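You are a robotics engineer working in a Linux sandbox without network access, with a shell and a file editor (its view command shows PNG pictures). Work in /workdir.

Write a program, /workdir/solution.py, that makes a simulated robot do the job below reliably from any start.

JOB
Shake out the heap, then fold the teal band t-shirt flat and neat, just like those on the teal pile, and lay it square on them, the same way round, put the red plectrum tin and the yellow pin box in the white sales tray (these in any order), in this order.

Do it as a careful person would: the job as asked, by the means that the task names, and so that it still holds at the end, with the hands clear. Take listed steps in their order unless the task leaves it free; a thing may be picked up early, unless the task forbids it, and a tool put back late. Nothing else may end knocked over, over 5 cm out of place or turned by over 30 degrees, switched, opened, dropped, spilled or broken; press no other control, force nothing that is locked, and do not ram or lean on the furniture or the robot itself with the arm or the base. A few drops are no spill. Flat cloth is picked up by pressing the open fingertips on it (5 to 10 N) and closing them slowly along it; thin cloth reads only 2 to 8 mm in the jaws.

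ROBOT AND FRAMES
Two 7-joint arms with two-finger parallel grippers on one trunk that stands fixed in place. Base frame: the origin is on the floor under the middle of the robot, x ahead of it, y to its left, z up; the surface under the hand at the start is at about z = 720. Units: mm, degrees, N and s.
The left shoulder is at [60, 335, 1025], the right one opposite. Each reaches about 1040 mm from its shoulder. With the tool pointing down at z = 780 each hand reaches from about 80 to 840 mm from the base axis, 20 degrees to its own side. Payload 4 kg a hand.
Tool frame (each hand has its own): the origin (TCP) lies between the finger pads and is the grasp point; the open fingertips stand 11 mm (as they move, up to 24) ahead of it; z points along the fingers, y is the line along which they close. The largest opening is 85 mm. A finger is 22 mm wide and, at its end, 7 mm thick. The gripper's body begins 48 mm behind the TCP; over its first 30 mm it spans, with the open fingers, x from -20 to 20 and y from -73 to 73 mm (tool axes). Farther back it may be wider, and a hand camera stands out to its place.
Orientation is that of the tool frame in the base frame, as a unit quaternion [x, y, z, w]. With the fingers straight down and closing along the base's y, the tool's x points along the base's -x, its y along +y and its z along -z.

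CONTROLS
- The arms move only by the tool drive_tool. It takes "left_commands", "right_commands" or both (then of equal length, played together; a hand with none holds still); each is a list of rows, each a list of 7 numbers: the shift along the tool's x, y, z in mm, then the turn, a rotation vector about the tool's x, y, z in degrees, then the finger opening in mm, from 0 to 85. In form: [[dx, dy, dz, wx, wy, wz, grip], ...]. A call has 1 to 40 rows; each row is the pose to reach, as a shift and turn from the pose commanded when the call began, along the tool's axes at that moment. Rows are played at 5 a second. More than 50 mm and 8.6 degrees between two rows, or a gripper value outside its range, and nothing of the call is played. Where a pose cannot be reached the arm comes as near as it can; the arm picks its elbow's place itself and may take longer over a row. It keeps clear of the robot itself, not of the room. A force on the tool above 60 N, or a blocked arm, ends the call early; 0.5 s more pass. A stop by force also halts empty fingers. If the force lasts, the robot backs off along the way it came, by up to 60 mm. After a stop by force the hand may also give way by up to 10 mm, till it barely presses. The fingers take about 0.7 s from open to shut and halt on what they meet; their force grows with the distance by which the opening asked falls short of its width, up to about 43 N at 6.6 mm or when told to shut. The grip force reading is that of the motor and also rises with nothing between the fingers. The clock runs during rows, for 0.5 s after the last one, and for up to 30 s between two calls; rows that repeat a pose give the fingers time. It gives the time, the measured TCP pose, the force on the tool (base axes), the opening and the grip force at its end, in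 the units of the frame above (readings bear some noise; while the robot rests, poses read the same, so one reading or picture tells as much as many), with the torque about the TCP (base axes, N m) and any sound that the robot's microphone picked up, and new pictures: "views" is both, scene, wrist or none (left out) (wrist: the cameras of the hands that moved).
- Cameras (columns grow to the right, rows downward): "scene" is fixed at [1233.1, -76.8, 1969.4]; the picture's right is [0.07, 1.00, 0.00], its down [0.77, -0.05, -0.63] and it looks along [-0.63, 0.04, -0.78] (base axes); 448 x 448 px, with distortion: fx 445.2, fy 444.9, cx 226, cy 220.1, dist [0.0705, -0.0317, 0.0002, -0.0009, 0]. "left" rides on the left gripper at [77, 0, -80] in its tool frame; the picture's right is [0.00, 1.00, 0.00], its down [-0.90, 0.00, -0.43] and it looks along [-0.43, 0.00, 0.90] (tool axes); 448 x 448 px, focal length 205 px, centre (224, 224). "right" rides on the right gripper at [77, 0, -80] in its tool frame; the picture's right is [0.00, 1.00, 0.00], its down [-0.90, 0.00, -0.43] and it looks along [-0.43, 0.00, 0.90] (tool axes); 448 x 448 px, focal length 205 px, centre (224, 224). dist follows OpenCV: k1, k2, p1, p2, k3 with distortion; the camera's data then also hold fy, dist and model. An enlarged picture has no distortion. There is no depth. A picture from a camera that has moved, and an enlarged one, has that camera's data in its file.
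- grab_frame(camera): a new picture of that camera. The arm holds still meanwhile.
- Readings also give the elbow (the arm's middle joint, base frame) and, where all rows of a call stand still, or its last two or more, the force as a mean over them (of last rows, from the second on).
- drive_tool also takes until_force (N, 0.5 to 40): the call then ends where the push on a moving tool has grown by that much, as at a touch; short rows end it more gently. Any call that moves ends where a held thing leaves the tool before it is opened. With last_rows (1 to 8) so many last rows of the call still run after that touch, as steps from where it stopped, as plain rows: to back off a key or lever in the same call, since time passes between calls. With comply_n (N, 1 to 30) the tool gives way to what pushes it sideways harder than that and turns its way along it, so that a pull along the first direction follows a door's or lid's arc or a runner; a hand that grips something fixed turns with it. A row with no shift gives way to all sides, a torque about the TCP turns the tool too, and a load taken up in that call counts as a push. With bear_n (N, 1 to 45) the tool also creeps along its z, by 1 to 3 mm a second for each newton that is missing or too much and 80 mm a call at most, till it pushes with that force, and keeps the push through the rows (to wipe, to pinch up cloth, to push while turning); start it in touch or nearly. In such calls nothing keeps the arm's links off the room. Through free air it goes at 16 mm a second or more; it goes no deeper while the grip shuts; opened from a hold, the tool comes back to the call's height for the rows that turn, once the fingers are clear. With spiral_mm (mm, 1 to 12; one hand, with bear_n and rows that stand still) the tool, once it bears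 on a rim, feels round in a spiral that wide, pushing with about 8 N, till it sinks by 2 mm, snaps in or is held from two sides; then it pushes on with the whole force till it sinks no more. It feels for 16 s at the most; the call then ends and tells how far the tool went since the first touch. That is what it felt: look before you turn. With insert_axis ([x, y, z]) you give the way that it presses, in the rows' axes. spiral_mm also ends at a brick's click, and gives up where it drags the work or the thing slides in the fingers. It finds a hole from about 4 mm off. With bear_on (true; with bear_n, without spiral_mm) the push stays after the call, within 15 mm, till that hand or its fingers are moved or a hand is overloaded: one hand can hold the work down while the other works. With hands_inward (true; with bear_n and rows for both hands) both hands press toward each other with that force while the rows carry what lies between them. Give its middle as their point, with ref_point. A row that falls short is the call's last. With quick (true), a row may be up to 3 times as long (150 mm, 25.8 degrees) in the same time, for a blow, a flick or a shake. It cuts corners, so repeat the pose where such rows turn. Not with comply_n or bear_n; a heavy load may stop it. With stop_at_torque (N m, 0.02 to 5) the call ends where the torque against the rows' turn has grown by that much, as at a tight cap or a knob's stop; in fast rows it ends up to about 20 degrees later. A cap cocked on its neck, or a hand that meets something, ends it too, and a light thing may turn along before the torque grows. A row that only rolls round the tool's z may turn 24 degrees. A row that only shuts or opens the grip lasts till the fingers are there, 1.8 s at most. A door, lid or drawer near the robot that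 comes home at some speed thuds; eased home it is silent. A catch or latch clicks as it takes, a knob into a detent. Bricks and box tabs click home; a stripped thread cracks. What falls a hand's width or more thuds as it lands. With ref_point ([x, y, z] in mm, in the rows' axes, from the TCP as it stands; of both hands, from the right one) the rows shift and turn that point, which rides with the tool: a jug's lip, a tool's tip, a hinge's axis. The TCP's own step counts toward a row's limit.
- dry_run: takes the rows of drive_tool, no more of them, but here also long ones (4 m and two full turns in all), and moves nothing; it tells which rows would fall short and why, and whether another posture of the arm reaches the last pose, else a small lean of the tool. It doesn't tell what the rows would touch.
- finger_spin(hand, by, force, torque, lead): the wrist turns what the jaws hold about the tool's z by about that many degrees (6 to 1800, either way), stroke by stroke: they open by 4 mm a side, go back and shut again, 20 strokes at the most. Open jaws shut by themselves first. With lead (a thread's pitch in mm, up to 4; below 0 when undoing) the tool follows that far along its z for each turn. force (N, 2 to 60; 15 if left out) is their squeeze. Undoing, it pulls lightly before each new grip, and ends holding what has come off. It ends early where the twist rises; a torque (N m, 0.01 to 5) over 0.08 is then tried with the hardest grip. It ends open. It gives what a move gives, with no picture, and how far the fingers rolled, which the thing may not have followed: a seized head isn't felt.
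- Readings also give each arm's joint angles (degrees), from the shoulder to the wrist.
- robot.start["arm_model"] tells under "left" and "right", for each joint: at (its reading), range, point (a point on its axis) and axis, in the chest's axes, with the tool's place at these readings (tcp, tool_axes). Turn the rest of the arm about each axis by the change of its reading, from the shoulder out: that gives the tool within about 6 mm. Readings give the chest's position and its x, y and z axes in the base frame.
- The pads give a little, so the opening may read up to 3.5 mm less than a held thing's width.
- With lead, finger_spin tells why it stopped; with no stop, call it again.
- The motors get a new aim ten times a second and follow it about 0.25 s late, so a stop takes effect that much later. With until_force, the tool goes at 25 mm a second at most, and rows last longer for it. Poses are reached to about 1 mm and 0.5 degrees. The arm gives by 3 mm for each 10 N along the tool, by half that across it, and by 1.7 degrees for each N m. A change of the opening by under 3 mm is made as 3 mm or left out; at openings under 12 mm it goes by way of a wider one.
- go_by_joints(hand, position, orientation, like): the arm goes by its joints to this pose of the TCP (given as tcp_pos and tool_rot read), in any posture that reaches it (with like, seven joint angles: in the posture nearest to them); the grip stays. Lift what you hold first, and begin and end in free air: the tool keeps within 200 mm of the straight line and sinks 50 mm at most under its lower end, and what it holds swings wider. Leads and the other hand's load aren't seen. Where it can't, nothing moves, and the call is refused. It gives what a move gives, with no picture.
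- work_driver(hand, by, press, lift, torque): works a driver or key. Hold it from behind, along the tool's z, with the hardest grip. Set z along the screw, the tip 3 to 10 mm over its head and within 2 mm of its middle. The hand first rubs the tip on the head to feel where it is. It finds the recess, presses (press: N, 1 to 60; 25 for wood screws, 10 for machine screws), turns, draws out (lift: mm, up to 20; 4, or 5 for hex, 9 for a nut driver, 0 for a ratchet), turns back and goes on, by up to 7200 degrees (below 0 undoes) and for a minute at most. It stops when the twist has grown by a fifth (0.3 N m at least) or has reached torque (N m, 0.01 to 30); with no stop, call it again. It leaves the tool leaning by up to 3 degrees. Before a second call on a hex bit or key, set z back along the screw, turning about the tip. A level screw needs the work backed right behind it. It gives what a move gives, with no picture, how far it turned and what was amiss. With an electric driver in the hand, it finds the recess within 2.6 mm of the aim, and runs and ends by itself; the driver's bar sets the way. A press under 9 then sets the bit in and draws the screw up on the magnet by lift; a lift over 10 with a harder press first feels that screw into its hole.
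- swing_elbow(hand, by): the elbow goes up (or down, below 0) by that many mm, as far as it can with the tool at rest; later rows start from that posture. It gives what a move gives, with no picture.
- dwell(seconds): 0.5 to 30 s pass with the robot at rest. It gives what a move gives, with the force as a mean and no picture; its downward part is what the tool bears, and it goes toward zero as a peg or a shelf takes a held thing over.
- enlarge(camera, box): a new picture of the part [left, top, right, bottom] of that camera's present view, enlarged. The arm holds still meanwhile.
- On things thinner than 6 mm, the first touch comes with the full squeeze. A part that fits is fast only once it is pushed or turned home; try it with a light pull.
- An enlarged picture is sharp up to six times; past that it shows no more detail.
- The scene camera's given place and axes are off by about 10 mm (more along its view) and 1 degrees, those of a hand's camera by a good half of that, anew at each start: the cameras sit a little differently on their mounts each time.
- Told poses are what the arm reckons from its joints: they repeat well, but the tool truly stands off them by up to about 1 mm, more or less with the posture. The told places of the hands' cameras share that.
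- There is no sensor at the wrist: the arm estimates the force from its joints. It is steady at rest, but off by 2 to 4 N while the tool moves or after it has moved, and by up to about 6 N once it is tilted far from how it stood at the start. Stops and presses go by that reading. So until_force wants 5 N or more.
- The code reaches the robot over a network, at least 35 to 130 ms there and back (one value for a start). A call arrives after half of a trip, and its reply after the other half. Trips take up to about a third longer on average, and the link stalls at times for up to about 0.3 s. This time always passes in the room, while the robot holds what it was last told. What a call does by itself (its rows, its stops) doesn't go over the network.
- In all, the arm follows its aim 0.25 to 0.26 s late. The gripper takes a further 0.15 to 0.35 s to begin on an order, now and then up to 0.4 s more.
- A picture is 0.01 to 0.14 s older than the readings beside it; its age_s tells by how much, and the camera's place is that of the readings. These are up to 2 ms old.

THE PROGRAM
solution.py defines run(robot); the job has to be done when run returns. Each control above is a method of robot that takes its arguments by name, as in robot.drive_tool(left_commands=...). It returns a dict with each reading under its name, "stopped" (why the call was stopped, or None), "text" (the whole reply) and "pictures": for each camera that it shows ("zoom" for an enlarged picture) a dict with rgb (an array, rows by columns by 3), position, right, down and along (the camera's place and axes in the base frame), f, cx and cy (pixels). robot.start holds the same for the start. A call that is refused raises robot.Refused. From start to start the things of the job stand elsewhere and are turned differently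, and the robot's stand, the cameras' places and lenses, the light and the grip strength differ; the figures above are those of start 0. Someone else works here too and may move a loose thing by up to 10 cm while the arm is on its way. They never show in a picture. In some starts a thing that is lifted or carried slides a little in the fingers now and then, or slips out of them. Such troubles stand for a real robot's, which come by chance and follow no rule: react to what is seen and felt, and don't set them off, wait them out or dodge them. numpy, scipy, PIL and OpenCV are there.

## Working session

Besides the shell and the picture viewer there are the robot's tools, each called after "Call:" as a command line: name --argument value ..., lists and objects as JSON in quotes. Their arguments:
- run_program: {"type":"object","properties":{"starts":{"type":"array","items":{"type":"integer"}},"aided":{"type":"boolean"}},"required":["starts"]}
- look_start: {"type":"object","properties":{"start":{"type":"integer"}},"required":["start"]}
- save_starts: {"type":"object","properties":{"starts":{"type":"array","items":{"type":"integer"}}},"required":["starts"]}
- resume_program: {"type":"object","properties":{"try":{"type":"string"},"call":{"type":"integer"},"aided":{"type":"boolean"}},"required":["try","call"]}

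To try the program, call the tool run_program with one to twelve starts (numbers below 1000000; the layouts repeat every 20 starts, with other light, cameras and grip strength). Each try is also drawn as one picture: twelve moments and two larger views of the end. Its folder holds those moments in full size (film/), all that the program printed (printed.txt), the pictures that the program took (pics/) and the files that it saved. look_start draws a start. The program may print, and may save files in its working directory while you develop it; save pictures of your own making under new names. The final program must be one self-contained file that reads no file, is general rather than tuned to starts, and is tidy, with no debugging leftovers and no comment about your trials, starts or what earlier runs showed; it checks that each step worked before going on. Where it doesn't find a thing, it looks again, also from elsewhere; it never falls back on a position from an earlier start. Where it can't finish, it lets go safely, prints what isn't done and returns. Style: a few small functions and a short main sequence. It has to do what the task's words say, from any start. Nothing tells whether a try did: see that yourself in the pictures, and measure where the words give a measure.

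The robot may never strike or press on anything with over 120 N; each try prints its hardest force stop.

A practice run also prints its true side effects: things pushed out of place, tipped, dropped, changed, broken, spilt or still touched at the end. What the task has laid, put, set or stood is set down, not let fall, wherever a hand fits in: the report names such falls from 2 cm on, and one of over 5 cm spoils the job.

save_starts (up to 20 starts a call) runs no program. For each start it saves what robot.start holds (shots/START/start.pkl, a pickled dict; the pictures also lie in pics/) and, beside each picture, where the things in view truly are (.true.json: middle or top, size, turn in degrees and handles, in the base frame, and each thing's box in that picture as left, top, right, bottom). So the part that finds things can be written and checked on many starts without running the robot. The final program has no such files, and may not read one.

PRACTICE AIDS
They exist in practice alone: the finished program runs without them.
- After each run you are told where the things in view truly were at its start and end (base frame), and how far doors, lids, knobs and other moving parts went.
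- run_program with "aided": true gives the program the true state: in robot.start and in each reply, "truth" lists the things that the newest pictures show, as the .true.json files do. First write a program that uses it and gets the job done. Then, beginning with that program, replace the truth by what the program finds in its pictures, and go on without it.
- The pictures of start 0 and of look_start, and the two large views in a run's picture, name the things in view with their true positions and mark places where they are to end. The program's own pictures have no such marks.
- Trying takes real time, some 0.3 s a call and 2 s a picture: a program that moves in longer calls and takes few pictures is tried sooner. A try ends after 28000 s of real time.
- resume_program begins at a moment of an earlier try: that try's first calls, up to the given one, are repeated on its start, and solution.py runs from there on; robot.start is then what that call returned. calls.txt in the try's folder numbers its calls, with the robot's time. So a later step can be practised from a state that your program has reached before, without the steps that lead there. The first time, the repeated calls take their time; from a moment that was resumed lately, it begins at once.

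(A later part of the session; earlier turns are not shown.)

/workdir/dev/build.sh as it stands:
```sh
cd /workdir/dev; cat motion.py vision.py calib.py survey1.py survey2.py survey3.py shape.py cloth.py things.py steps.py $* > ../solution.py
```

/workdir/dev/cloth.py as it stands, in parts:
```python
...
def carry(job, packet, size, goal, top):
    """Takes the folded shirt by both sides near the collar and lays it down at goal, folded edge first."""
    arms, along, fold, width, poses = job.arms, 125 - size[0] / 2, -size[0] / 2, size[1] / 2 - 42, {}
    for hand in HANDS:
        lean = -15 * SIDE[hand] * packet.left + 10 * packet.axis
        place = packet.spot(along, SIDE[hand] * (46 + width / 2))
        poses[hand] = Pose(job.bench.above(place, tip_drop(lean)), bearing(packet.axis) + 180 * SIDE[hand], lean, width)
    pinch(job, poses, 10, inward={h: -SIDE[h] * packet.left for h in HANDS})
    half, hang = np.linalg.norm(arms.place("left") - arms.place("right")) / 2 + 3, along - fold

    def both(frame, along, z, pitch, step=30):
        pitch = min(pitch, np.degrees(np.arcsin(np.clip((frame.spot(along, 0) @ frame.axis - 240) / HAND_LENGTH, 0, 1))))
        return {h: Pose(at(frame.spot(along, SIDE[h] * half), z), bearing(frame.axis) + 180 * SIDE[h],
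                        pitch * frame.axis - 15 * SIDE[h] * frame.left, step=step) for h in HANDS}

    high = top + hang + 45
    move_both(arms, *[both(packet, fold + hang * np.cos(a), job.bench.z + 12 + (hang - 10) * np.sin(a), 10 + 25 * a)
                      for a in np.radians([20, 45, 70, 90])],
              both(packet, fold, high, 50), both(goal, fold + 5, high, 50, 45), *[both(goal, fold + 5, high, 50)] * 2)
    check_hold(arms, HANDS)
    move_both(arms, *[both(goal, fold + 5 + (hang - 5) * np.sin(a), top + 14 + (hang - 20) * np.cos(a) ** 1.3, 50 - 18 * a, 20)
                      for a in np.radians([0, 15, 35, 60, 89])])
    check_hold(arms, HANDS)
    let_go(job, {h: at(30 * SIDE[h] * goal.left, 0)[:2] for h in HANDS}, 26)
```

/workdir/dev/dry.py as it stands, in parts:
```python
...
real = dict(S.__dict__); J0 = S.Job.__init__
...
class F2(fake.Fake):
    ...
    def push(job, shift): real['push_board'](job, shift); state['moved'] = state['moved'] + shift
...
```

```bash
cd /workdir && cat dev/things.py dev/steps.py dev/dbg.py
```

```text
# ---------------------------------------------------------------- the pile, its board and the small things

TIN, BOX, TRAY = "red plectrum tin", "yellow pin box", "white sales tray"
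SIZES = {TIN: (42, 42, 20), BOX: (46, 34, 22), TRAY: (130, 75, 16)}
BOARD_HEIGHT, TRAY_FLOOR = 28.0, 4.0


def colour_of(name, rgb):
    """How red, yellow or white each cell is."""
    r, g, b = channels(rgb)
    if name == TRAY:
        return (np.minimum(r, b) - 0.7 * np.abs(r - b)) / 255
    return np.maximum(r - np.maximum(g, b) if name == TIN else np.minimum(r, g) - b, 0) / (r + g + b + 40)


def shape_of(points):
    """The frame along the longer side of the points' tightest box, that box's sides, and the share of it that their hull fills."""
    hull = cv2.convexHull(points.astype(np.float32))
    middle, sides, turn = cv2.minAreaRect(hull)
    return Frame(middle, heading(turn + 90 * (sides[1] > sides[0]))), np.sort(sides)[::-1], cv2.contourArea(hull) / np.prod(sides)


def spot_thing(name, view, near, floor):
    """The frame of the blob round near that has the thing's colour and is most like it in shape, or None."""
    grid, size, found = Grid(near, 240, cell=1), np.array(SIZES[name][:2]), []
    rgb, shown = view.from_above(grid, floor + SIZES[name][2])
    colour = colour_of(name, rgb) * shown
    for level in np.linspace(0.15, 0.9, 16) if name == TRAY else np.linspace(0.08, 0.38, 11):
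        mask = ndimage.binary_fill_holes(morph(colour > level, cv2.MORPH_CLOSE, 3))
        for blob in blobs(morph(mask, cv2.MORPH_OPEN, 0 if name == TRAY else 3), 0.25 * size.prod()):
            frame, sides, filled = shape_of(grid.points[blob])
            misfit = np.abs(sides - size - 0.5).max() / (5 + 0.07 * size[0]) + 3 * abs(filled - (0.8 if name == TIN else 0.97))
            if misfit < 1.3 and shown[morph(blob, cv2.MORPH_DILATE, 3)].all():
                found.append((misfit + np.linalg.norm(frame.origin - near) / 300, frame))
    return min(found, key=lambda f: f[0], default=(0, None))[1]


def teal_top(view, near, z, ahead):
    """The frame and size of the teal top at height z that is nearest to near."""
    grid = Grid(near, 300)
    rgb, shown = view.from_above(grid, z)
    parts = blobs(morph(is_teal(rgb) & shown, cv2.MORPH_CLOSE, 2), 15000 / CELL ** 2)
    if not parts:
        raise Trouble("the pile is not in sight")
    return box_round(min((grid.points[part] for part in parts), key=lambda p: np.linalg.norm(p.mean(axis=0) - near)), ahead, 44)


def board_under(view, pile, bench):
    """The frame and size of the board on which the pile lies."""
    grid = Grid(pile.origin, 300, pile.axis)
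    things = things_on_table([view], grid, bench.z + BOARD_HEIGHT, pile.spot(0, 270)) & (bench.depth(grid.points) > 15)
    under = np.linalg.norm(grid.points - pile.origin, axis=-1) < 80
    parts = [part for part in blobs(morph(things, cv2.MORPH_OPEN, 5), 1) if part[under].any()]
    if not parts:
        raise Trouble("the board is not in sight")
    return box_round(grid.points[parts[0]], pile.axis, 2)


ROUNDED_EDGES = np.array([5.0, 9.0])
ATTEMPTS = 12


class Pile:
    """The pile of folded shirts and the board that it lies on; home is where the board was at first."""

    def __init__(self, job, hand, near):
        self.hand, guess = hand, job.bench.z + 100
        view = self.look(job, near, guess)
        self.top = feel_top(job.arms, hand, teal_top(view, near, guess, job.bench.ahead)[0].origin, guess)
        self.frame, flat_part = teal_top(view, near, self.top, job.bench.ahead)
        self.board, self.board_size = board_under(view, self.frame, job.bench)
        self.size, self.home, self.added = flat_part + ROUNDED_EDGES, self.board.origin, 0

    def look(self, job, near, z):
        job.arms.move({OTHER[self.hand]: job.rest(OTHER[self.hand])})
        return look_down(job.eyes, at(near - 30 * job.bench.ahead, z - 30), job.bench.left, 240, [self.hand])[0]

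    def outline(self, job):
        """The frame and size of the pile as it is seen from above now."""
        return teal_top(self.look(job, self.frame.origin, self.top), self.frame.origin, self.top + self.added, self.frame.axis)

    def note(self, frame):
        """Notes that the pile is now there, and the board with it."""
        self.frame, self.board = frame, Frame(self.board.origin + frame.origin - self.frame.origin, self.board.axis)

    def floor(self, bench, place):
        """The height of the board or the table, whichever is under that place."""
        return bench.z + BOARD_HEIGHT * (np.abs(self.board.local(place)) < self.board_size / 2 + 12).all()


def board_shift(job):
    """The least push of the board that brings the pile within reach of both hands."""
    pile, hand = job.pile.frame, OTHER[job.pile.hand]
    grip, shoulder = pile.spot(55, 62 * SIDE[hand]), job.arms.shoulder[hand][:2]
    across = bearing(SIDE[hand] * pile.left)
    way = heading(across + np.clip(wrap(bearing(SIDE[hand] * job.bench.left) + 20 * SIDE[hand] - across), -20, 20))
    if np.linalg.norm(grip - shoulder) < 975:
        return NOWHERE
    return way * min(range(0, 260, 10), key=lambda far: max(np.linalg.norm(grip + far * way - shoulder), 960))


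def creep(arms, hand, place, force):
    """Moves the hand slowly toward place until it meets that force. Tells whether it did."""
    p = arms.pose(hand)
    spots = np.linspace(p.place, place, int(np.linalg.norm(place - p.place) / 8) + 2)[1:]
    return arms.play({hand: [Pose(spot, p.yaw, p.lean, p.grip) for spot in spots]}, until_force=force)["stopped"]


def push_board(job, shift):
    """Slides the board by shift, with the shut fingers against its side."""
    arms, pile, hand, way = job.arms, job.pile, job.pile.hand, unit(shift)
    normal = pile.board.left * np.sign(pile.board.left @ way)
    start = job.bench.above(pile.board.spot(10, 0) - way * (pile.board_size[1] / 2 + 40) / (way @ normal), 12)
    tilt = 10 * (arms.outward(hand, start) @ normal) * normal
    leans = [arms.least_lean(hand, start + at(far, 0), pile.board.axis, tilt) for far in (NOWHERE, shift + 50 * way)]
    if any(lean is None for lean in leans):
        raise Trouble("the board is out of reach")
    lean, yaw = max(leans, key=np.linalg.norm), arms.easy_yaw(hand, start)
    yaw += wrap(bearing(normal) - yaw)
    arms.move({hand: [Pose(at(arms.place(hand), job.bench.z + 220)), *[Pose(start + [0, 0, rise], yaw, lean, 0) for rise in (200, 35)]],
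               OTHER[hand]: job.rest(OTHER[hand])})
    felt = not creep(arms, hand, start, 10) and creep(arms, hand, start + at(70 * way, 0), 6)
    slid = felt and not creep(arms, hand, arms.place(hand) + at(shift, 0), 35)
    arms.move({hand: [Pose(arms.place(hand) - at(back * normal, -rise), None, lean) for back, rise in ((25, 0), (35, 200))]})
    if not slid:
        raise Trouble("the board would not slide")
    pile.note(Frame(pile.frame.origin + shift, pile.frame.axis))
    pile.note(pile.outline(job)[0])


def return_board(job):
    """Slides the board back to where it was."""
    for _ in range(3):
        shift, left = job.pile.home - job.pile.board.origin, job.pile.board.left
        across = left * (left @ shift)
        if np.linalg.norm(across) < 20:
            return
        push_board(job, across + (shift - across) * min(1, 0.5 * np.linalg.norm(across) / np.linalg.norm(shift - across)))


def stack(job, packet, size):
    """Lays the folded shirt on the pile; a board that is too far off is first slid nearer."""
    pile, shift = job.pile, board_shift(job)
    if shift.any():
        lack = 275 - SIDE[pile.hand] * packet.local(pile.frame.origin + shift)[1]
        if lack > 0:
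            goal = Frame(packet.spot(0, -SIDE[pile.hand] * (lack + 20)), packet.axis)
            carry(job, packet, size, goal, job.bench.z)
            packet, size = find_packet(job, goal)
        push_board(job, shift)
    else:
        pile.note(pile.outline(job)[0])
    goal = pile.frame
    carry(job, packet, size, goal, pile.top)
    pile.added = 15
    pile.frame, outline = pile.outline(job)
    overhang = np.abs(goal.local(pile.frame.origin)) + (outline - pile.size) / 2
    if overhang.max() > 22 or abs(wrap(bearing(pile.frame.axis) - bearing(goal.axis))) > 8:
        raise Trouble("the shirt does not lie square on the pile")


def find_thing(job, name, near):
    """The frame of a small thing, from a look at where it is expected or from wider looks round that."""
    pile = job.pile
    for along, side, radius in ((0, 0, 130), (0, 110, 190), (0, -110, 190), (-60, 0, 220), (110, 0, 220), (0, 0, 260)):
        target = job.bench.above(near + along * pile.board.axis + side * pile.board.left, BOARD_HEIGHT + 15)
        with suppress(Trouble):
            view = look_down(job.eyes, target, pile.board.left, radius, [pile.hand])[0]
            if frame := spot_thing(name, view, near, pile.floor(job.bench, near)):
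                return spot_thing(name, view, frame.origin, pile.floor(job.bench, frame.origin)) or frame
    raise Trouble(f"the {name} is not in sight")


def grip_pose(job, place, height, closing, opening):
    """Fingers that close along that line and lean toward the pile, so that the camera stays clear of it."""
    ahead = leftward(closing) * np.sign(leftward(closing) @ job.pile.board.axis)
    return Pose(at(place, job.pile.floor(job.bench, place) + height), job.arms.easy_yaw(job.pile.hand, place, closing), 22 * ahead, opening)


def check_thing(job, name):
    if abs(job.arms.opening(job.pile.hand) - SIZES[name][1] + 1) > 4:
        raise Trouble(f"the {name} is not in the fingers")


def take_thing(job, name, frame):
    arms, hand, width = job.arms, job.pile.hand, SIZES[name][1]
    pose = grip_pose(job, frame.origin, 7, job.pile.board.left if name == TIN else frame.left, width + 12)
    arms.move({hand: [Pose(pose.place + [0, 0, rise], pose.yaw, pose.lean, pose.grip) for rise in (90, 25)]})
    if creep(arms, hand, pose.place, 8) and arms.place(hand)[2] > pose.place[2] + 6:
        raise Trouble(f"the fingers met something at the {name}")
    arms.move({hand: [Pose(grip=width - 8)] * 4})
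    check_thing(job, name)


def lay_in_tray(job, name, tray, end):
    """Carries the thing low over the rim to that end of the tray and sets it down by touch."""
    arms, hand = job.arms, job.pile.hand
    pose = grip_pose(job, tray.spot(end * (47 - SIZES[name][1] / 2), 0), TRAY_FLOOR + 7, tray.axis, None)
    high = max(pose.place[2] + 22, arms.place(hand)[2] + 8)
    arms.move({hand: [Pose(at(arms.place(hand), high), None, arms.pose(hand).lean, step=20), Pose(at(pose.place, high), pose.yaw, pose.lean, step=30)]})
    check_thing(job, name)
    creep(arms, hand, pose.place - [0, 0, 4], 6)


def release(job):
    """Sets down what the fingers hold, opens them a little and lifts them away."""
    arms, hand = job.arms, job.pile.hand
    if arms.opening(hand) > arms.grip[hand] + 3 and arms.reading[hand + "_ft_force"][2] < 4:
        creep(arms, hand, at(arms.place(hand), job.pile.floor(job.bench, arms.place(hand)) + 3), 6)
    p = arms.pose(hand)
    arms.move({hand: [Pose(grip=min(85, arms.opening(hand) + 8))] * 4 + [Pose(p.place + [0, 0, rise], None, p.lean, step=30) for rise in (30, 110)]})


def in_tray(name, thing, tray):
    return (np.abs(tray.local(thing.origin)) < np.array(SIZES[TRAY][:2]) / 2 - SIZES[name][1] / 2 + 2).all()


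def fill_tray(job):
    """Puts the tin at the tray's far end and the box at the other, each until it is seen to lie there."""
    near = dict.fromkeys((TRAY, TIN, BOX), job.pile.board.spot(-130, 0))
    for _ in range(8):
        seen = {name: find_thing(job, name, place) for name, place in near.items()}
        near = {name: frame.origin for name, frame in seen.items()}
        missing = [name for name in (TIN, BOX) if not in_tray(name, seen[name], seen[TRAY])]
        if not missing:
            return
        name = missing[0]
        end = -np.sign(seen[TRAY].local(near[BOX if name == TIN else TIN])[0])
        try:
            take_thing(job, name, find_thing(job, name, near[name]))
            lay_in_tray(job, name, seen[TRAY], end)
            near[name] = near[TRAY]
        except Trouble as trouble:
            print(f"Trying again, as {trouble}.")
        release(job)
    raise Trouble("the tin and the box are not both in the tray")


# ---------------------------------------------------------------- the job

def shirt_onto_pile(job):
    """Shakes out, folds and stacks the shirt; where that fails it begins again, allowing a little more each time."""
    for attempt in range(ATTEMPTS):
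        try:
            if attempt:
                return_board(job)
                take_again(job)
            else:
                take_heap(job)
            shake_out(job, 540 if attempt else 340)
            return stack(job, *fold(job, lay_flat(job), min(0.85 + 0.04 * attempt, 1.1)))
        except Trouble as trouble:
            print(f"The shirt has to be begun again, as {trouble}.")
            set_down(job)
    raise Trouble("the shirt is not folded and on the pile")


def run(robot):
    try:
        job = Job(Arms(robot))
    except Trouble as trouble:
        print(f"Nothing is done: {trouble}.")
        return
    for step in (shirt_onto_pile, return_board, fill_tray):
        try:
            step(job)
        except Trouble as trouble:
            print(f"Not done: {trouble}.")
            set_down(job)
    with suppress(Trouble):
        job.arms.move({h: job.rest(h) for h in HANDS})


# ---- development aids ----
import time as _time, pickle as _pickle, traceback as _tb
_T0 = _time.time(); _LOG = open("log.txt", "w"); _print = print; SCENE = {}; JOB = []
def log(*a):
    _print(*a, file=_LOG, flush=True)
def print(*a):
    log("PRINT", *a); _print(*a)
def truth(r, name="teal band t-shirt"):
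    for x in r.get("truth") or []:
        if x["name"] == name: return x
class Spy:
    def __init__(s, robot):
        s.r = robot; s.start = dict(robot.start); s.Refused = robot.Refused; s.n = 0; s.last = dict(robot.start); s.seen = []
        if "arm_model" in s.start and all(h in s.start.get("pictures", {}) for h in ("left", "right", "scene")): SCENE["view"] = View(s.start["pictures"]["scene"])
        else:
            p = dict(f=205.1, cx=224., cy=224., rgb=np.zeros((448, 448, 3)))
            s.start.update({"arm_model": {"left": {"point": [0, [60, 335, 0]]}, "right": {"point": [0, [60, -335, 0]]}}, "pictures": {"left": p, "right": p}})
    def __getattr__(s, name):
        f = getattr(s.r, name)
        def call(**kw):
            try: r = f(**kw)
            except s.Refused as e: log("REFUSED", name, e); raise
            s.n += 1; s.last.update(r)
            t = truth(r); s.seen += r.get('truth') or []
            who = "/".join(x.name for x in _tb.extract_stack() if x.filename.endswith("solution.py") and x.name not in ("call", "move", "play", "run", "move_both", "<lambda>", "<listcomp>", "<dictcomp>", "retry", "shirt_onto_pile", "close_up", "look_down", "__init__", "wrapped", "<module>"))
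            if name in ("grab_frame", "enlarge"):
                for c, p in r["pictures"].items():
                    p = dict(p, hand=kw["camera"], tool=s.last.get(kw["camera"] + "_tool_rot"), all=r.get("truth"), who=who, mount=JOB[0].eyes.mount.get(kw["camera"]) if JOB else None)
                    _pickle.dump((p, t), open(f"pic{s.n:03d}.pkl", "wb"))
                log(f"#{s.n} {name} {kw.get('camera')}", *([t["own_corners"], t["neck"], t["lies_open"], t["top_z"]] if t else ["-", "-"]), "@" + who)
            else:
                hs = [h for h in ("left", "right") if h + "_commands" in kw or kw.get("hand") == h] or ["left", "right"]
                extra = [l for l in r["text"].split("\n") if not l.startswith(("left_", "right_", "chest", "time_s", "left joints", "right joints", "stops so far"))]
                n = max([len(kw.get(h + "_commands", [])) for h in hs])
                log(f"#{s.n} t={r['time_s']} real={_time.time()-_T0:.0f} n={n}", *[f"{h[0]} {r[h+'_tcp_pos']} F{r[h+'_ft_force']} o={r[h+'_opening']} q={[round(q) for q in r[h+'_joint angles']]}" for h in hs], *["!" + e for e in extra if e], "@" + who)
            return r
        return call
def snap(job, target=None, radius=290):
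    target = job.bench.above(job.work.spot(215, 0), 20) if target is None else target
    v = SCENE["view"]; c = v.pixels(target); r = min(220, int(radius * v.focal / np.linalg.norm(target - v.origin)))
    x, y = np.clip(c - r, 0, 448 - 2 * r).astype(int).tolist()
    job.arms.robot.enlarge(camera="scene", box=[x, y, x + 2 * r, y + 2 * r])
def flat(o):
    return {k: ("F", v.origin, v.axis) if isinstance(v, Frame) else v for k, v in o.__dict__.items() if k not in ("arms", "eyes", "bench", "pile", "outline", "grid", "gaps")}
def dump(job):
    _pickle.dump((flat(job), flat(job.bench), flat(job.pile), job.eyes.mount, SCENE["view"].picture | {"rgb": None}), open("bench.pkl", "wb"))
def restore(arms, text):
    import zlib, base64
    j, b, p, mount, scene = _pickle.loads(zlib.decompress(base64.b64decode(text)))
    if "board" not in p:
        p.setdefault("board_size", np.array([320, p.get("board_width", 0)])); f = Frame(*p["frame"][1:]); p["board"] = ("F", f.spot(*p["board_middle"]), f.axis); p["home"] = p["board"][1]; p["added"] = 0
    def make(cls, d):
        o = cls.__new__(cls); o.__dict__.update({k: Frame(*v[1:]) if isinstance(v, tuple) and v[0] == "F" else v for k, v in d.items()}); return o
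    job = make(Job, j); job.arms, job.eyes, job.bench, job.pile, job.outline = arms, Eyes(arms), make(Bench, b), make(Pile, p), None
    job.eyes.mount = mount; b = job.bench; b.grid = Grid(b.origin + 400 * b.ahead, 700, b.ahead, 4)
    taken = morph(b.things, cv2.MORPH_CLOSE, 10) | b.board; b.gaps = (ndimage.distance_transform_edt(~taken) - ndimage.distance_transform_edt(taken)) * 4
    SCENE["view"] = View(scene); JOB[:] = [job]; dump(job)
    return job
def side_view(job, target, radius=140, hand="left"):
    arms = job.arms; left = SIDE[hand] * job.bench.left
    lean = -50 * left; place = target + at(230 * left, 30 if target[2] < 780 else 10)
    try:
        arms.move({hand: [Pose(place + [0, 0, 150], arms.easy_yaw(hand, place, job.bench.ahead), lean), Pose(place, None, lean)]})
        job.eyes.close_up(hand, target, radius)
    except Trouble as t: log("no side view", t)
def after(name, hook):
    real = globals()[name]
    def wrapped(*a, **k):
        out = real(*a, **k); hook(out, *a, **k); return out
    globals()[name] = wrapped
_init = Job.__init__
def _job_init(job, arms):
    _init(job, arms); JOB[:] = [job]; dump(job); p = job.pile
    log("table", round(job.bench.z, 1), job.bench.origin.round(), round(bearing(job.bench.ahead), 1), "work", job.work.origin.round(),
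        "pile", p.frame.origin.round(), round(bearing(p.frame.axis), 1), p.size.round(), round(p.top, 1), "board", p.board.origin.round(), p.board_size.round(), "shift", board_shift(job).round())
Job.__init__ = _job_init
after("box_round", lambda out, *a: log("box", out[0].origin.round(), round(bearing(out[0].axis), 1), out[1].round()))
after("find_thing", lambda out, job, name, *a: log("found", name, out.origin.round(1), round(bearing(out.axis))))
after("lies_flat", lambda out, o, f: log("flat", out, f.origin.round(), round(bearing(f.axis), 1), "print", o.print_shows))
_hem = Outline.hem
def _hem2(o, way):
    out = _hem(o, way); log("likeness", round(out[0], 2), way.round()); return out
Outline.hem = _hem2
def widths(job, f):
    a, b = f.local(job.outline.points).T
    log("widths", [(k, round(b[abs(a - k) < 6].max(initial=0)), round(b[abs(a - k) < 6].min(initial=0))) for k in (30, 100, 170, 250, 330, 400)], round(a.min()), round(a.max()))
after("pinch_sides", lambda out, *a: log("pinched", [v.round() for v in out.values()]))
_fih = fold_in_half
def fold_in_half(job, f, *a):
    widths(job, f); return _fih(job, f, *a)
after('untidiness', lambda out, *a: log('untidy', round(out, 2)))
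after('shake', lambda out, job, hands, way: snap(job, job.bench.above(job.work.spot(130, 0), 220), 330) if len(hands) > 1 else None)
after("carry", lambda out, job, p, s, goal, top: (job.arms.move({h: job.rest(h) for h in HANDS}), snap(job, at(goal.origin, top), 170), side_view(job, at(goal.origin, top + 15), 130) if top > 750 else None))
after("teal_top", lambda out, *a: log("top", out[0].origin.round(), round(bearing(out[0].axis), 1), out[1].round()))
ATTEMPTS = 2
_run = run
def run(robot):
    _run(Spy(robot))
```

```bash
cd /workdir && cat dev/vision.py dev/calib.py dev/survey1.py dev/survey2.py dev/survey3.py dev/shape.py
```

```text
# ---------------------------------------------------------------- pictures

CAMERA_IN_TOOL = np.array([77.0, 0.0, -80.0]) - TIPS
CAMERA_AXES_IN_TOOL = np.array([[0, 1, 0], [-0.9026, 0, -0.4305], [-0.4305, 0, 0.9026]])
CELL = 2.0


class View:
    """A picture with its camera. The mount's error (shift in mm, turn in degrees, tool axes) is taken out."""

    def __init__(self, picture, hand=None, tool=None, mount=np.zeros(6)):
        self.picture, self.rgb, self.hand, self.tool = picture, picture["rgb"], hand, tool
        self.focal, self.middle = picture["f"], np.array([picture["cx"], picture["cy"]]) - 0.5
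        self.correct(mount)

    def correct(self, mount):
        self.origin = np.array(self.picture["position"], float)
        self.axes = np.array([self.picture[k] for k in ("right", "down", "along")], float)
        if self.tool is not None:
            self.origin = self.origin + self.tool.apply(mount[:3])
            self.axes = Rotation.from_rotvec(self.tool.apply(mount[3:]), degrees=True).apply(self.axes)

    def pixels(self, points):
        seen = (points - self.origin) @ self.axes.T
        return self.middle + self.focal * seen[..., :2] / np.maximum(seen[..., 2:], 1e-3)

    def rays(self, pixels):
        flat = (np.asarray(pixels, float) - self.middle) / self.focal
        return np.concatenate([flat, np.ones_like(flat[..., :1])], axis=-1) @ self.axes

    def on_level(self, pixels, z):
        rays = self.rays(pixels)
        return self.origin[:2] + rays[..., :2] * (z - self.origin[2]) / rays[..., 2:]

    def from_above(self, grid, z):
        """The picture laid on the grid at height z, and where it is neither cut off nor hidden by the fingers."""
        points = np.dstack([grid.points, np.full(grid.points.shape[:2], z)]).astype(np.float32)
        pixels = self.pixels(points).astype(np.float32)
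        shown = ((pixels > 0) & (pixels < np.array(self.rgb.shape[1::-1]) - 1)).all(axis=-1)
        if self.tool is not None:
            right, down, along = np.moveaxis((points - self.origin) @ self.tool.apply(CAMERA_AXES_IN_TOOL).T, -1, 0)
            shown &= (down < 0.1 * along) | ((np.abs(right) < 0.25 * along) & (down < 0.6 * along))
        return cv2.remap(self.rgb, pixels, None, cv2.INTER_LINEAR), shown


class Grid:
    """A square of level cells; rows run along ahead, columns to its left."""

    def __init__(self, middle, half, ahead=(1.0, 0.0), cell=CELL):
        self.cell, self.axes = cell, np.array([ahead, leftward(ahead)], float)
        self.corner = np.asarray(middle, float)[:2] - half * self.axes.sum(axis=0)
        self.points = self.place(np.moveaxis(np.indices((int(2 * half / cell),) * 2), 0, -1))

    def place(self, cells):
        return self.corner + np.asarray(cells) * self.cell @ self.axes

    def cells(self, places):
        return (np.asarray(places) - self.corner) @ self.axes.T / self.cell


def channels(rgb):
    return np.moveaxis(cv2.GaussianBlur(rgb, (3, 3), 0.7).astype(np.float32), -1, 0)


def is_teal(rgb):
    r, g, b = channels(rgb)
    return (g - r > 0.1 * (g + r) + 3) & (b < 1.3 * g) & (b > 0.6 * g)


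def is_wood(rgb):
    r, g, b = channels(rgb)
    return (r - b > 0.12 * (r + b)) & (r > 0.95 * g) & (g > 0.52 * r) & (b > 0.22 * r) & (r > 45)


def disc(radius):
    return cv2.getStructuringElement(cv2.MORPH_ELLIPSE, (2 * int(radius) + 1,) * 2)


def morph(mask, how, radius):
    return cv2.morphologyEx(mask.astype(np.uint8), how, disc(radius)) > 0


def blobs(mask, least):
    """The connected parts with at least so many cells, holes filled, the largest first."""
    count, labels, stats, _ = cv2.connectedComponentsWithStats(mask.astype(np.uint8))
    order = [i for i in np.argsort(-stats[:, cv2.CC_STAT_AREA]) if i and stats[i, cv2.CC_STAT_AREA] >= least]
    return [ndimage.binary_fill_holes(labels == i) for i in order]


class Eyes:
    """Aims the hand cameras and takes their pictures."""

    def __init__(self, arms):
        self.arms, self.mount = arms, {h: np.zeros(6) for h in HANDS}

    def view(self, hand, picture):
        return View(picture, hand, self.arms.rotation(hand), self.mount[hand])

    def whole(self, hand):
        return self.view(hand, self.arms.call("grab_frame", camera=hand)["pictures"][hand])

    def close_up(self, hand, target, radius):
        tool = self.arms.rotation(hand)
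        rim = np.array([target + at(radius * heading(a), 0) for a in range(0, 360, 30)])
        seen = tool.inv().apply(rim - self.arms.place(hand)) - CAMERA_IN_TOOL
        seen = seen @ CAMERA_AXES_IN_TOOL.T
        lens = self.arms.lens[hand]
        pixels = lens["middle"] + lens["focal"] * seen[:, :2] / np.maximum(seen[:, 2:], 1)
        side = int(np.clip(np.ptp(pixels, axis=0).max(), lens["size"] / 6, lens["size"]))
        corner = np.clip((pixels.min(axis=0) + pixels.max(axis=0) - side) / 2, 0, lens["size"] - side).astype(int)
        reply = self.arms.call("enlarge", camera=hand, box=[*corner.tolist(), *(corner + side).tolist()])
        return self.view(hand, reply["pictures"]["zoom"])

    def aim(self, hand, target, offset, yaw):
        """The pose with the camera at target + offset, or as near as the arm gets, looking at target."""
        camera = target + np.asarray(offset, float)
        inward, best, least = -at(self.arms.outward(hand, camera), 0), None, np.inf
        for back, up in sorted(product(range(-160, 500, 20), range(-100, 201, 20)), key=lambda s: np.hypot(*s)):
            if np.hypot(back, up) > least:
                break
            spot = camera + back * inward + [0, 0, up]
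            sight = unit(target - spot)
            lean = unit(sight[:2]) * np.degrees(np.arccos(-sight[2])) - 7 * heading(yaw)
            place = spot - tool_rotation(yaw, lean).apply(CAMERA_IN_TOOL)
            if (cost := np.hypot(back, up) + 6 * self.arms.strain(hand, place, lean)) < least:
                best, least = Pose(place, yaw, lean, 85), cost
        if best is None:
            raise Trouble(f"the {hand} camera cannot be aimed at {target.round()}")
        return best


def shared_marks(first, second, grid, z):
    """Pixels of the same marks in two views, and for those on bare wood the direction across its grain (else zero)."""
    maps, usable, wood = [], True, True
    for view in (first, second):
        rgb, shown = view.from_above(grid, z)
        tone = np.log(channels(rgb).sum(axis=0) + 20)
        maps.append(np.clip(128 + 500 * (tone - cv2.GaussianBlur(tone, (0, 0), 8)), 0, 255).astype(np.uint8))
        usable, wood = usable & morph(shown, cv2.MORPH_ERODE, 10), wood & morph(is_wood(rgb), cv2.MORPH_ERODE, 10)
    marks = cv2.goodFeaturesToTrack(maps[0], 300, 0.001, 12, mask=usable.astype(np.uint8), blockSize=9)
    if marks is None:
        return np.zeros((3, 0, 2))
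    there, found, _ = cv2.calcOpticalFlowPyrLK(*maps, marks, None, winSize=(21, 21))
    back = cv2.calcOpticalFlowPyrLK(*maps[::-1], there, None, winSize=(21, 21))[0]
    marks, there, back = (cells[:, 0, ::-1] for cells in (marks, there, back))
    index = tuple(marks.astype(int).T)
    across = wood[index][:, None] * cv2.cornerEigenValsAndVecs(maps[0], 21, 5)[index][:, [3, 2]]
    good = (found[:, 0] > 0) & (np.linalg.norm(back - marks, axis=1) < 0.3)
    good &= np.abs(((there - marks) * across).sum(axis=1)) * grid.cell < 26
    places = [np.insert(grid.place(cells[good]), 2, z, axis=1) for cells in (marks, there)]
    return first.pixels(places[0]), second.pixels(places[1]), across[good] @ grid.axes


def mount_errors(pairs, table):
    """The errors of both camera mounts that make the rays to shared marks meet, those on wood at the table."""
    def misfit(errors, slack):
        mounts, gaps = dict(zip(HANDS, errors.reshape(2, 6))), [errors / likely]
        for first, second, here, there, across in pairs:
            for view in (first, second):
                view.correct(mounts[view.hand])
            apart = ((first.on_level(here, table) - second.on_level(there, table)) * across).sum(axis=1)
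            normal = np.cross(first.rays(here), second.rays(there))
            skew = normal @ (second.origin - first.origin) / np.linalg.norm(normal, axis=1)
            gaps.append(np.arctan(np.where(across.any(axis=1), apart, skew) / slack))
        return np.concatenate(gaps)

    errors, likely = np.zeros(12), np.tile([5, 5, 5, 0.5, 0.5, 0.5], 2)
    for slack in (10, 4, 2):
        errors = optimize.least_squares(misfit, errors, args=(slack,), max_nfev=12).x
    return dict(zip(HANDS, errors.reshape(2, 6)))


def teal_things(views, table):
    """Rough places of the heap (teal with bare table round it) and the pile (teal with a board round it)."""
    grid, found = Grid((300, 0), 1200, cell=6), []
    for view in views:
        rgb, shown = view.from_above(grid, table + 55)
        wood = is_wood(rgb)
        for blob in blobs(morph(is_teal(rgb) & shown, cv2.MORPH_CLOSE, 1), 9000 / 36):
            ring = morph(blob, cv2.MORPH_DILATE, 6) & ~morph(blob, cv2.MORPH_DILATE, 1) & shown
            around = morph(blob, cv2.MORPH_DILATE, 25) & ~blob & shown
            if wood[around].mean() > 0.3:
                found.append((wood[ring].mean(), grid.points[blob].mean(axis=0)))
    bare, heap = max(found, key=lambda f: f[0], default=(0, None))
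    piles = [place for share, place in found if share < 0.6 and np.linalg.norm(place - heap) > 300]
    return (heap, np.median(piles, axis=0)) if bare > 0.6 and piles else None


def near_edge(views, heap, pile, table):
    """The direction into the table and the point of its near edge before the gap between heap and pile."""
    middle = (heap + pile) / 2
    grid = Grid(middle, 360, leftward(unit(pile - heap)) * np.sign(leftward(pile - heap) @ middle), 3)
    step, count = 0, 0
    for view in views:
        rgb, shown = view.from_above(grid, table)
        r, g, b = np.log(channels(rgb) + 6)
        shown = morph(shown & ~is_teal(rgb), cv2.MORPH_ERODE, 3)
        step, count = step + shown * np.clip(np.gradient(2 * r - b, axis=0), -0.1, 0.1), count + shown
    offsets, lines = grid.points - middle, []
    for turn in np.arange(-25, 25, 0.5):
        ahead = heading(bearing(grid.axes[0]) + turn)
        gap = np.abs(offsets @ leftward(ahead)) < 250
        rows = np.clip(offsets[gap] @ ahead / -3, 0, 120).astype(int)
        rise = np.bincount(rows, step[gap], 121) / (np.bincount(rows, count[gap], 121) + 60)
        lines += [(rise[row], -3 * (row + 0.5), ahead) for row in range(1, 120)]
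    strongest = max(line[0] for line in lines)
    first = max(depth for rise, depth, _ in lines if rise > 0.6 * strongest)
    _, depth, ahead = max((line for line in lines if line[1] > first - 20), key=lambda line: line[0])
    return ahead, middle + depth * ahead


def things_on_table(views, grid, table, bare):
    """The cells that more of the views than not show in another colour than the bare place has."""
    votes = 0
    for view in views:
        rgb, shown = view.from_above(grid, table)
        r, g, b = np.log(channels(rgb) + 4)
        sample = shown & (np.linalg.norm(grid.points - bare, axis=-1) < 120)
        if sample.any():
            warm, green = r - b, g - 0.62 * r - 0.38 * b
            glare = (g > np.median(g[sample]) + 0.1) & (warm > 0.05)
            odd = (warm < 0.5 * np.median(warm[sample])) & ~glare | (np.abs(green - np.median(green[sample])) > 0.13)
            votes = votes + shown * np.where(odd, 1.01, -1)
    return votes > 0


class Bench:
    """The table top. Places on it are told by their depth from the near edge and their distance left of the origin."""

    def __init__(self, z, ahead, origin, views):
        self.z, self.ahead, self.left, self.origin = z, ahead, leftward(ahead), origin
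        self.grid = Grid(origin + 400 * ahead, 700, ahead, 4)
        self.things = things_on_table(views, self.grid, z, origin + 150 * ahead) & (self.depth(self.grid.points) > 20)
        self.things = morph(self.things, cv2.MORPH_OPEN, 1)
        self.board = self.things

    def sort_things(self, heap, pile):
        """Forgets the heap and notes which of the other things is the board."""
        count, labels = cv2.connectedComponents(self.things.astype(np.uint8))
        near = [np.isin(labels, labels[self.things & (np.linalg.norm(self.grid.points - p, axis=-1) < 60)]) for p in (heap, pile)]
        self.things, self.board = self.things & ~near[0], ndimage.binary_fill_holes(near[1])
        taken = morph(self.things, cv2.MORPH_CLOSE, 10) | self.board
        self.gaps = (ndimage.distance_transform_edt(~taken) - ndimage.distance_transform_edt(taken)) * self.grid.cell

    def lookup(self, layer, places):
        return ndimage.map_coordinates(layer.astype(float), np.moveaxis(self.grid.cells(places), -1, 0), order=1, mode="nearest")

    def clearance(self, places):
        return self.lookup(self.gaps, np.reshape(places, (-1, 2))).min()

    def depth(self, places):
        return (np.asarray(places)[..., :2] - self.origin) @ self.ahead

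    def spot(self, depth, side):
        return self.origin + depth * self.ahead + side * self.left

    def above(self, place, height):
        return at(place, self.z + height)


def feel_top(arms, hand, place, guess):
    """The height of the top at that place, by a light touch."""
    arms.move({hand: [Pose(at(place, guess + 100), grip=0), Pose(at(place, guess + 30))], OTHER[hand]: [rest_pose(arms, OTHER[hand], at(place, guess))]})
    start = arms.pose(hand)
    path = [Pose(start.place - [0, 0, 5 * k], start.yaw, start.lean, 0) for k in range(1, 17)]
    if not arms.play({hand: path}, until_force=7)["stopped"]:
        raise Trouble("no top was felt")
    return arms.place(hand)[2] - tip_drop(start.lean)


def tip_drop(lean):
    """How far the edge of a leaning fingertip is below its middle."""
    return 11 * np.sin(np.radians(np.hypot(*lean)))


def rest_pose(arms, hand, busy):
    """High up on the hand's own side, well away from a place on the table where the other hand works."""
    side = SIDE[hand] * max(SIDE[hand] * arms.shoulder[hand][1] + 120, SIDE[hand] * busy[1] + 500)
    place = np.array([arms.shoulder[hand][0] + 450, side, busy[2] + 380])
    return Pose(place, arms.easy_yaw(hand, place), None, 85)


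def look_down(eyes, target, left, radius, hands=HANDS):
    """Close-ups of target by the hands, from either side above it."""
    arms = eyes.arms
    offset = {h: at(SIDE[h] * 170 * left * (len(hands) - 1), 200 + 0.9 * radius) for h in hands}
    arms.move({h: [Pose(at(arms.place(h), max(arms.place(h)[2], target[2] + 110))),
                   eyes.aim(h, target, offset[h], arms.easy_yaw(h, target + offset[h], left))] for h in hands})
    return [eyes.close_up(h, target, radius) for h in hands]


def search(eyes, pictures):
    """Rough places of heap and pile, from the first pictures or else from looks over the table, part by part."""
    views = [eyes.view(h, pictures[h]) for h in HANDS] + [View(pictures["scene"])]
    for way in (0, -30, 30, -60, 60):
        if found := teal_things(views, TABLE_GUESS):
            return found
        with suppress(Trouble):
            look_down(eyes, at(650 * heading(way), TABLE_GUESS), heading(way + 90), 400)
            views += [eyes.whole(h) for h in HANDS]
    raise Trouble("the heap and the pile were not found")


def survey(arms, eyes, pictures):
    """Finds heap and pile, takes the cameras' errors out and maps the table between the two."""
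    heap, pile = search(eyes, pictures)
    middle, left = (heap + pile) / 2, unit(heap - pile) * np.sign(leftward(pile) @ heap)
    ahead = -leftward(left)
    targets = dict(zip(HANDS, sorted((heap, pile), key=lambda p: -p @ left)))
    near = {h: [] for h in HANDS}
    for turn, depth, inward in ((-90, -100, 0), (90, 50, 0), (0, 0, 110)):
        arms.move({h: [eyes.aim(h, at(p, TABLE_GUESS), at(depth * ahead - SIDE[h] * inward * left, 440),
                                arms.easy_yaw(h, p) + SIDE[h] * turn)] for h, p in targets.items()})
        for h, p in targets.items():
            near[h].append(eyes.close_up(h, at(p, TABLE_GUESS + 30), 240))
    wide = look_down(eyes, at(middle + 40 * ahead, TABLE_GUESS), left, 360) + [eyes.whole(h) for h in HANDS]
    hand = min(HANDS, key=lambda h: abs(np.linalg.norm(middle - arms.shoulder[h][:2]) - 500))
    table = feel_top(arms, hand, middle, TABLE_GUESS)
    pairs = [(a, b, targets[h]) for h in HANDS for a, b in combinations(near[h], 2)] + [(*wide[:2], middle)]
    eyes.mount = mount_errors([(a, b, *shared_marks(a, b, Grid(p, 350), table)) for a, b, p in pairs], table)
    for view in wide:
        view.correct(eyes.mount[view.hand])
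    bench = Bench(table, *near_edge(wide[2:], heap, pile, table), wide)
    bench.sort_things(heap, pile)
    return bench, heap, pile


# ---------------------------------------------------------------- the shirt's outline

HEM, HALF_WIDTH, COLLAR_TO_PRINT = 420.0, 156.0, 124.0
HALF_SHIRT = np.array([(-1, 0), (-8, 30), (-15, 44), (-1, 60), (31, 128), (85, 250), (171, 198), (161, HALF_WIDTH),
                       (HEM, HALF_WIDTH), (HEM, 0)])
SHIRT = np.vstack([HALF_SHIRT, HALF_SHIRT[-2:0:-1] * [1, -1]])


class Frame:
    """A level frame: places are told by their distance along its axis and to the left of that."""

    def __init__(self, origin, axis):
        self.origin, self.axis, self.left = np.asarray(origin, float), unit(axis), leftward(unit(axis))

    def spot(self, along, side):
        return self.origin + np.multiply.outer(along, self.axis) + np.multiply.outer(side, self.left)

    def local(self, places):
        return (np.asarray(places)[..., :2] - self.origin) @ np.array([self.axis, self.left]).T


class Outline:
    """The shirt as seen from above."""

    def __init__(self, views, bench, middle, height=3):
        self.grid = Grid(middle, 480, bench.ahead)
        allowed = (bench.depth(self.grid.points) > 0) & (bench.lookup(bench.board, self.grid.points) < 0.5)
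        cloth, bare, printed = False, False, []
        for view in views:
            rgb, shown = view.from_above(self.grid, bench.z + height)
            teal = is_teal(rgb) & shown & allowed
            filled = ndimage.binary_fill_holes(morph(teal, cv2.MORPH_CLOSE, 2))
            cloth, bare = cloth | filled, bare | (shown & ~filled)
            light = rgb[..., 0] > 0.9 * np.maximum(rgb[..., 1], rgb[teal, 1].sum() / max(teal.sum(), 1))
            printed.append(self.grid.points[morph(filled & light, cv2.MORPH_OPEN, 1)])
        parts = blobs(morph(cloth & ~bare, cv2.MORPH_OPEN, 1), 5000 / CELL ** 2)
        if not parts:
            raise Trouble("the shirt is not in sight")
        self.mask = min(parts, key=lambda part: np.linalg.norm(self.grid.points[part].mean(axis=0) - middle))
        self.points, self.print = self.grid.points[self.mask], np.vstack(printed)
        self.print_shows = max(map(len, printed)) * CELL ** 2 > 1200
        self.free = self.points[bench.lookup(bench.gaps, self.points) > 15]
        self.inside = CELL * (ndimage.distance_transform_edt(self.mask) - ndimage.distance_transform_edt(~self.mask))

    def depth_in(self, places):
        return ndimage.map_coordinates(self.inside, np.moveaxis(self.grid.cells(places), -1, 0), order=1, mode="nearest")

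    def tip(self, score):
        """The point of the cloth, clear of other things, that scores highest, and the direction from there into the cloth."""
        corner = self.free[np.argmax(score(self.free))]
        return corner, unit(self.points[np.linalg.norm(self.points - corner, axis=1) < 50].mean(axis=0) - corner)

    def hem(self, ahead):
        """How nearly the end from which the cloth runs ahead has the shape of the hem, and the frame at its middle."""
        fits = []
        for turn in range(-40, 41):
            frame = Frame(np.zeros(2), heading(bearing(ahead) + turn))
            along, side = frame.local(self.points[::3]).T
            end = np.percentile(along, 0.5)
            band = side[along < end + 140]
            low, high = np.percentile(band, [1, 99])
            filled = 3 * len(band) * CELL ** 2 / (140 * max(high - low + 6, 2 * HALF_WIDTH - 20))
            fits.append((filled * min(1, (2 * HALF_WIDTH + 20) / (high - low)), Frame(frame.spot(end, (low + high) / 2), frame.axis)))
        return max(fits, key=lambda fit: fit[0])

    def shirt_frame(self, hem):
        """The frame at the neck, pointing to the hem, in which the flat shirt fits this outline best."""
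        rim = np.vstack([np.linspace(a, b, int(np.linalg.norm(b - a) / 8) + 1, endpoint=False)
                         for a, b in zip(SHIRT, np.roll(SHIRT, -1, axis=0))])
        rim = rim[(np.abs(rim[:, 1]) < 170) & (rim[:, 0] < HEM - 30)]

        def placed(p):
            return Frame(p[:2], heading(p[2]))

        fit = np.array([*hem.spot(HEM + 10, 0), bearing(-hem.axis)])
        for slack in (30, 10, 4):
            fit = optimize.least_squares(lambda p: np.arctan(self.depth_in(placed(p).spot(*rim.T)) / slack), fit,
                                         x_scale=[1, 1, 0.3], max_nfev=25).x
        return placed(fit)

    def edge(self, start, way):
        """The last place on the cloth, going from start along way."""
        places = start + np.outer(np.arange(0, 450.0), way)
        return places[np.argmax(self.depth_in(places) < 0)]

    def reach(self, frame, side, first, last):
        """How far the cloth extends to one side of the frame's axis, between those distances along it."""
        a, b = frame.local(self.points).T
        return (side * b[(first < a) & (a < last)]).max(initial=0)


def box_round(points, axis, play=20):
    """The frame at the middle of the tightest box round the points that lies near axis, and its length and width."""
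    boxes = []
    for turn in np.arange(-play, play + 0.1, 0.5):
        frame = Frame(np.zeros(2), heading(bearing(axis) + turn))
        low, high = np.percentile(frame.local(points), [1, 99], axis=0)
        boxes.append((Frame(frame.spot(*(low + high) / 2), frame.axis), (high - low) / 0.98))
    return min(boxes, key=lambda box: box[1].prod())
```

```bash
cd /workdir && sed -i 's/arms, along, fold, width, poses = job.arms, 125 - size\[0\] \/ 2/arms, along, fold, width, poses = job.arms, 132 - size[0] \/ 2/' dev/cloth.py && sh dev/build.sh && time python dev/dry.py 0 1 2 3 5 7 9 13 15 18 19 2>&1 | tail -40; cat dev/dry.py
```

```text
    yellow pin box [ 407. -360.]
15 done t 200 work [350. 101.] depth 30.0 shift [0. 0.]
The folded shirt measures 218 x 186 mm, those on the pile 212 x 185 mm.
    red plectrum tin [ 301. -320.]
    yellow pin box [ 307. -264.]
18 done t 203 work [341. 186.] depth 120.0 shift [0. 0.]
The folded shirt measures 218 x 186 mm, those on the pile 212 x 185 mm.
   TROUBLE the left hand does not reach [ 703. -492.  929.] run/shirt_onto_pile/stack/carry/move_both/move/complete/loud
The shirt has to be begun again, as the left hand does not reach [ 703. -492.  929.].
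The folded shirt measures 218 x 186 mm, those on the pile 212 x 185 mm.
   TROUBLE the shirt does not lie square on the pile run/shirt_onto_pile/stack/loud
The shirt has to be begun again, as the shirt does not lie square on the pile.
The folded shirt measures 218 x 186 mm, those on the pile 212 x 185 mm.
   TROUBLE the left hand does not reach [ 703. -492.  929.] run/shirt_onto_pile/stack/carry/move_both/move/complete/loud
The shirt has to be begun again, as the left hand does not reach [ 703. -492.  929.].
   TROUBLE the board is out of reach run/shirt_onto_pile/return_board/push/push_board/loud
The shirt has to be begun again, as the board is out of reach.
   TROUBLE the board is out of reach run/shirt_onto_pile/return_board/push/push_board/loud
The shirt has to be begun again, as the board is out of reach.
   TROUBLE the board is out of reach run/shirt_onto_pile/return_board/push/push_board/loud
The shirt has to be begun again, as the board is out of reach.
   TROUBLE the board is out of reach run/shirt_onto_pile/return_board/push/push_board/loud
The shirt has to be begun again, as the board is out of reach.
   TROUBLE the board is out of reach run/shirt_onto_pile/return_board/push/push_board/loud
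The shirt has to be begun again, as the board is out of reach.
   TROUBLE the board is out of reach run/shirt_onto_pile/return_board/push/push_board/loud
The shirt has to be begun again, as the board is out of reach.
   TROUBLE the board is out of reach run/shirt_onto_pile/return_board/push/push_board/loud
The shirt has to be begun again, as the board is out of reach.
   TROUBLE the board is out of reach run/shirt_onto_pile/return_board/push/push_board/loud
The shirt has to be begun again, as the board is out of reach.
   TROUBLE the board is out of reach run/shirt_onto_pile/return_board/push/push_board/loud
The shirt has to be begun again, as the board is out of reach.
   TROUBLE the shirt is not folded and on the pile run/shirt_onto_pile/loud
Not done: the shirt is not folded and on the pile.
   TROUBLE the board is out of reach run/return_board/push/push_board/loud
Not done: the board is out of reach.
    red plectrum tin [ 627. -636.]
    yellow pin box [ 623. -580.]
19 done t 497 work [556. -34.] depth 30.0 shift [-58. 160.]
"""Runs the sequence on the kinematic stand-in with made-up outlines."""
import sys, os, pickle, numpy as np, cv2, traceback
sys.path[:0] = ['/workdir/dev', '/workdir']; os.chdir('/workdir/tmp')
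import fake, solution as S
from scipy.spatial.transform import Rotation
def load(run, k):
    p, t = pickle.load(open(f'/workdir/runs/{run}/pic{k:03d}.pkl', 'rb'))
    v = S.View(p, p['hand'], Rotation.from_quat(p['tool'])); v.all = p['all']; return v
real = dict(S.__dict__); J0 = S.Job.__init__
def callers(): return [f.name for f in traceback.extract_stack()]
class F2(fake.Fake):
    def drive_tool(s, **kw):
        r = fake.Fake.drive_tool(s, **kw); c = callers(); r['stopped'] = None
        for h in S.HANDS:
            r[h + '_ft_force'] = [0, 0, 8]
            if kw.get(h + '_commands') and s.held and 'fill_tray' in c: s.st[h + '_opening'] = r[h + '_opening'] = max(r[h + '_opening'], s.held - 1)
        if 'feel_top' in c and 'until_force' in kw: r['stopped'] = 'touch'
        if 'push_board' in c and kw.get('until_force') == 6: r['stopped'] = 'touch'
        return r
for n in [int(a) for a in sys.argv[1:]] or [0, 1, 2, 3, 5, 7, 9, 13, 15, 16, 18, 19]:
    R = F2(n); R.held = 0; V = {k: load(f'006_start{n}', k) for k in (7, 9, 17, 18, 19, 20)}
    th = V[7].all + V[9].all; R.st['truth'] = th
    T = lambda m: max((t for t in th if t['name'] == m), key=lambda t: t['centre'][2])
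    fr = lambda t, d=90: S.Frame(t['centre'][:2], S.heading(t['yaw'] + d))
    heap = np.array(T('teal band t-shirt')['centre'][:2]); state = dict(k=0, moved=np.zeros(2), put={})
    def survey(arms, eyes, start):
        S.mount_errors = lambda *a: eyes.mount; S.shared_marks = lambda *a: ()
        ne, to = S.near_edge, S.things_on_table
        S.near_edge = lambda v, h, p, t: ne([V[17], V[19]], h, p, t); S.things_on_table = lambda v, *a: to([V[k] for k in (17, 18, 19, 20)], *a)
        try: return real['survey'](arms, eyes, start)
        finally: S.near_edge, S.things_on_table = ne, to
    S.survey = survey
    S.feel_top = lambda a, h, p, g: (real['feel_top'](a, h, p, g), 720. if g < 750 else 808.)[1]
    P = fr(T('folded teal t-shirt'))
    S.teal_top = lambda *a: (S.Frame(P.spot(-7, 0) + state['moved'], P.axis), np.array([207., 176.]))
    S.board_under = lambda *a: (fr(T('black merch board')), np.array([320., 268.]))
    def push(job, shift): real['push_board'](job, shift); state['moved'] = state['moved'] + shift
    S.push_board = push
    S.spot_thing = lambda name, *a: state['put'].get(name) or fr(T(name), 0 if name == S.TRAY else 90)
    def take(job, name, *a): R.held = S.SIZES[name][1]; real['take_thing'](job, name, *a)
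    def lay(job, name, tray, end, *a): real['lay_in_tray'](job, name, tray, end, *a); R.held = 0; state['put'][name] = S.Frame(tray.spot(end * 28, 0), tray.axis); print('   ', name, tray.spot(end * 28, 0).round())
    S.take_thing, S.lay_in_tray = take, lay
    jobs = []
    def init(s, *a): jobs.append(s); J0(s, *a)
    S.Job.__init__ = init
    def outline(s, views, bench, middle, height=3):
        job = jobs[-1]; s.grid = S.Grid(middle, 480, bench.ahead); F = job.work; c = callers()
        circle = lambda c, r: np.array([c + r * S.heading(a) for a in range(0, 360, 20)])
        rect = lambda a0, a1, w, F=F: F.spot(np.array([a0, a1, a1, a0]), np.array([w, w, -w, -w]))
        s.print_shows = False
        if 'take_heap' in c: poly = circle(heap, 90)
        elif 'string_out' in c: poly = circle(middle, 100)
        elif 'lay_flat' in c:
            state['k'] += 1; poly = F.spot(*S.SHIRT.T) if state['k'] > 1 else F.spot(*(S.SHIRT * [.8, 1] + [50, 0]).T)
        elif 'find_packet' in c: poly = rect(-108, 108, 92, S.Frame(middle, F.axis)); s.print_shows = True; s.print = middle + np.outer(np.linspace(-80, 0, 50), F.axis)
        elif 'fold_sides' in c: state['f'] = state.get('f', 0) + 1; poly = rect(-10, 420, 92) if state['f'] > 1 else F.spot(*(S.SHIRT * np.where(S.SHIRT[:, :1] > 400, [1, .5], 1)).T)
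        else: poly = F.spot(*S.SHIRT.T)
        m = np.zeros(s.grid.points.shape[:2], 'u1'); cv2.fillPoly(m, [s.grid.cells(poly)[:, ::-1].round().astype('i4')], 1)
        s.mask = m > 0; s.points = s.free = s.grid.points[s.mask]
        s.inside = 2 * (S.ndimage.distance_transform_edt(s.mask) - S.ndimage.distance_transform_edt(~s.mask))
    S.Outline.__init__ = outline
    def loud(s, *a): Exception.__init__(s, *a); print('   TROUBLE', *a, '/'.join(callers()[1:-1]))
    S.Trouble.__init__ = loud
    try:
        S.run(R); j = jobs[-1]; print(n, 'done t', round(R.t), 'work', j.work.origin.round(), 'depth', j.bench.depth(j.work.origin).round(), 'shift', S.board_shift(j).round())
    except Exception as e: print(n, traceback.format_exc(limit=-3))
real	0m21.840s
user	0m21.451s
sys	0m0.491s
```

```bash
cd /workdir && python - <<'E'
import sys; sys.path.insert(0,'dev'); from ed import sub
sub('dry.py',("def push(job, shift): real['push_board'](job, shift); state['moved'] = state['moved'] + shift","def push(job, shift): state['moved'] = state['moved'] + shift; real['push_board'](job, shift)"))
E
python dev/dry.py 0 1 2 3 5 7 9 13 15 18 19 2>&1 | grep -v "measures\|plectrum tin \[\|pin box \[" | cut -c1-220 | tail -40
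```

```text
0 done t 201 work [404. -24.] depth 30.0 shift [0. 0.]
1 done t 229 work [549.   3.] depth 30.0 shift [-31. 177.]
2 done t 228 work [494.  13.] depth 30.0 shift [-27. 137.]
3 done t 201 work [404.  67.] depth 30.0 shift [0. 0.]
5 done t 232 work [595.  14.] depth 30.0 shift [-65. 200.]
7 done t 199 work [315. 100.] depth 30.0 shift [0. 0.]
9 done t 231 work [ 351. -265.] depth 75.0 shift [-50. 141.]
13 done t 225 work [601.  -8.] depth 30.0 shift [-41. 113.]
15 done t 200 work [350. 101.] depth 30.0 shift [0. 0.]
18 done t 203 work [341. 186.] depth 120.0 shift [0. 0.]
19 done t 230 work [556. -34.] depth 30.0 shift [-58. 160.]
```

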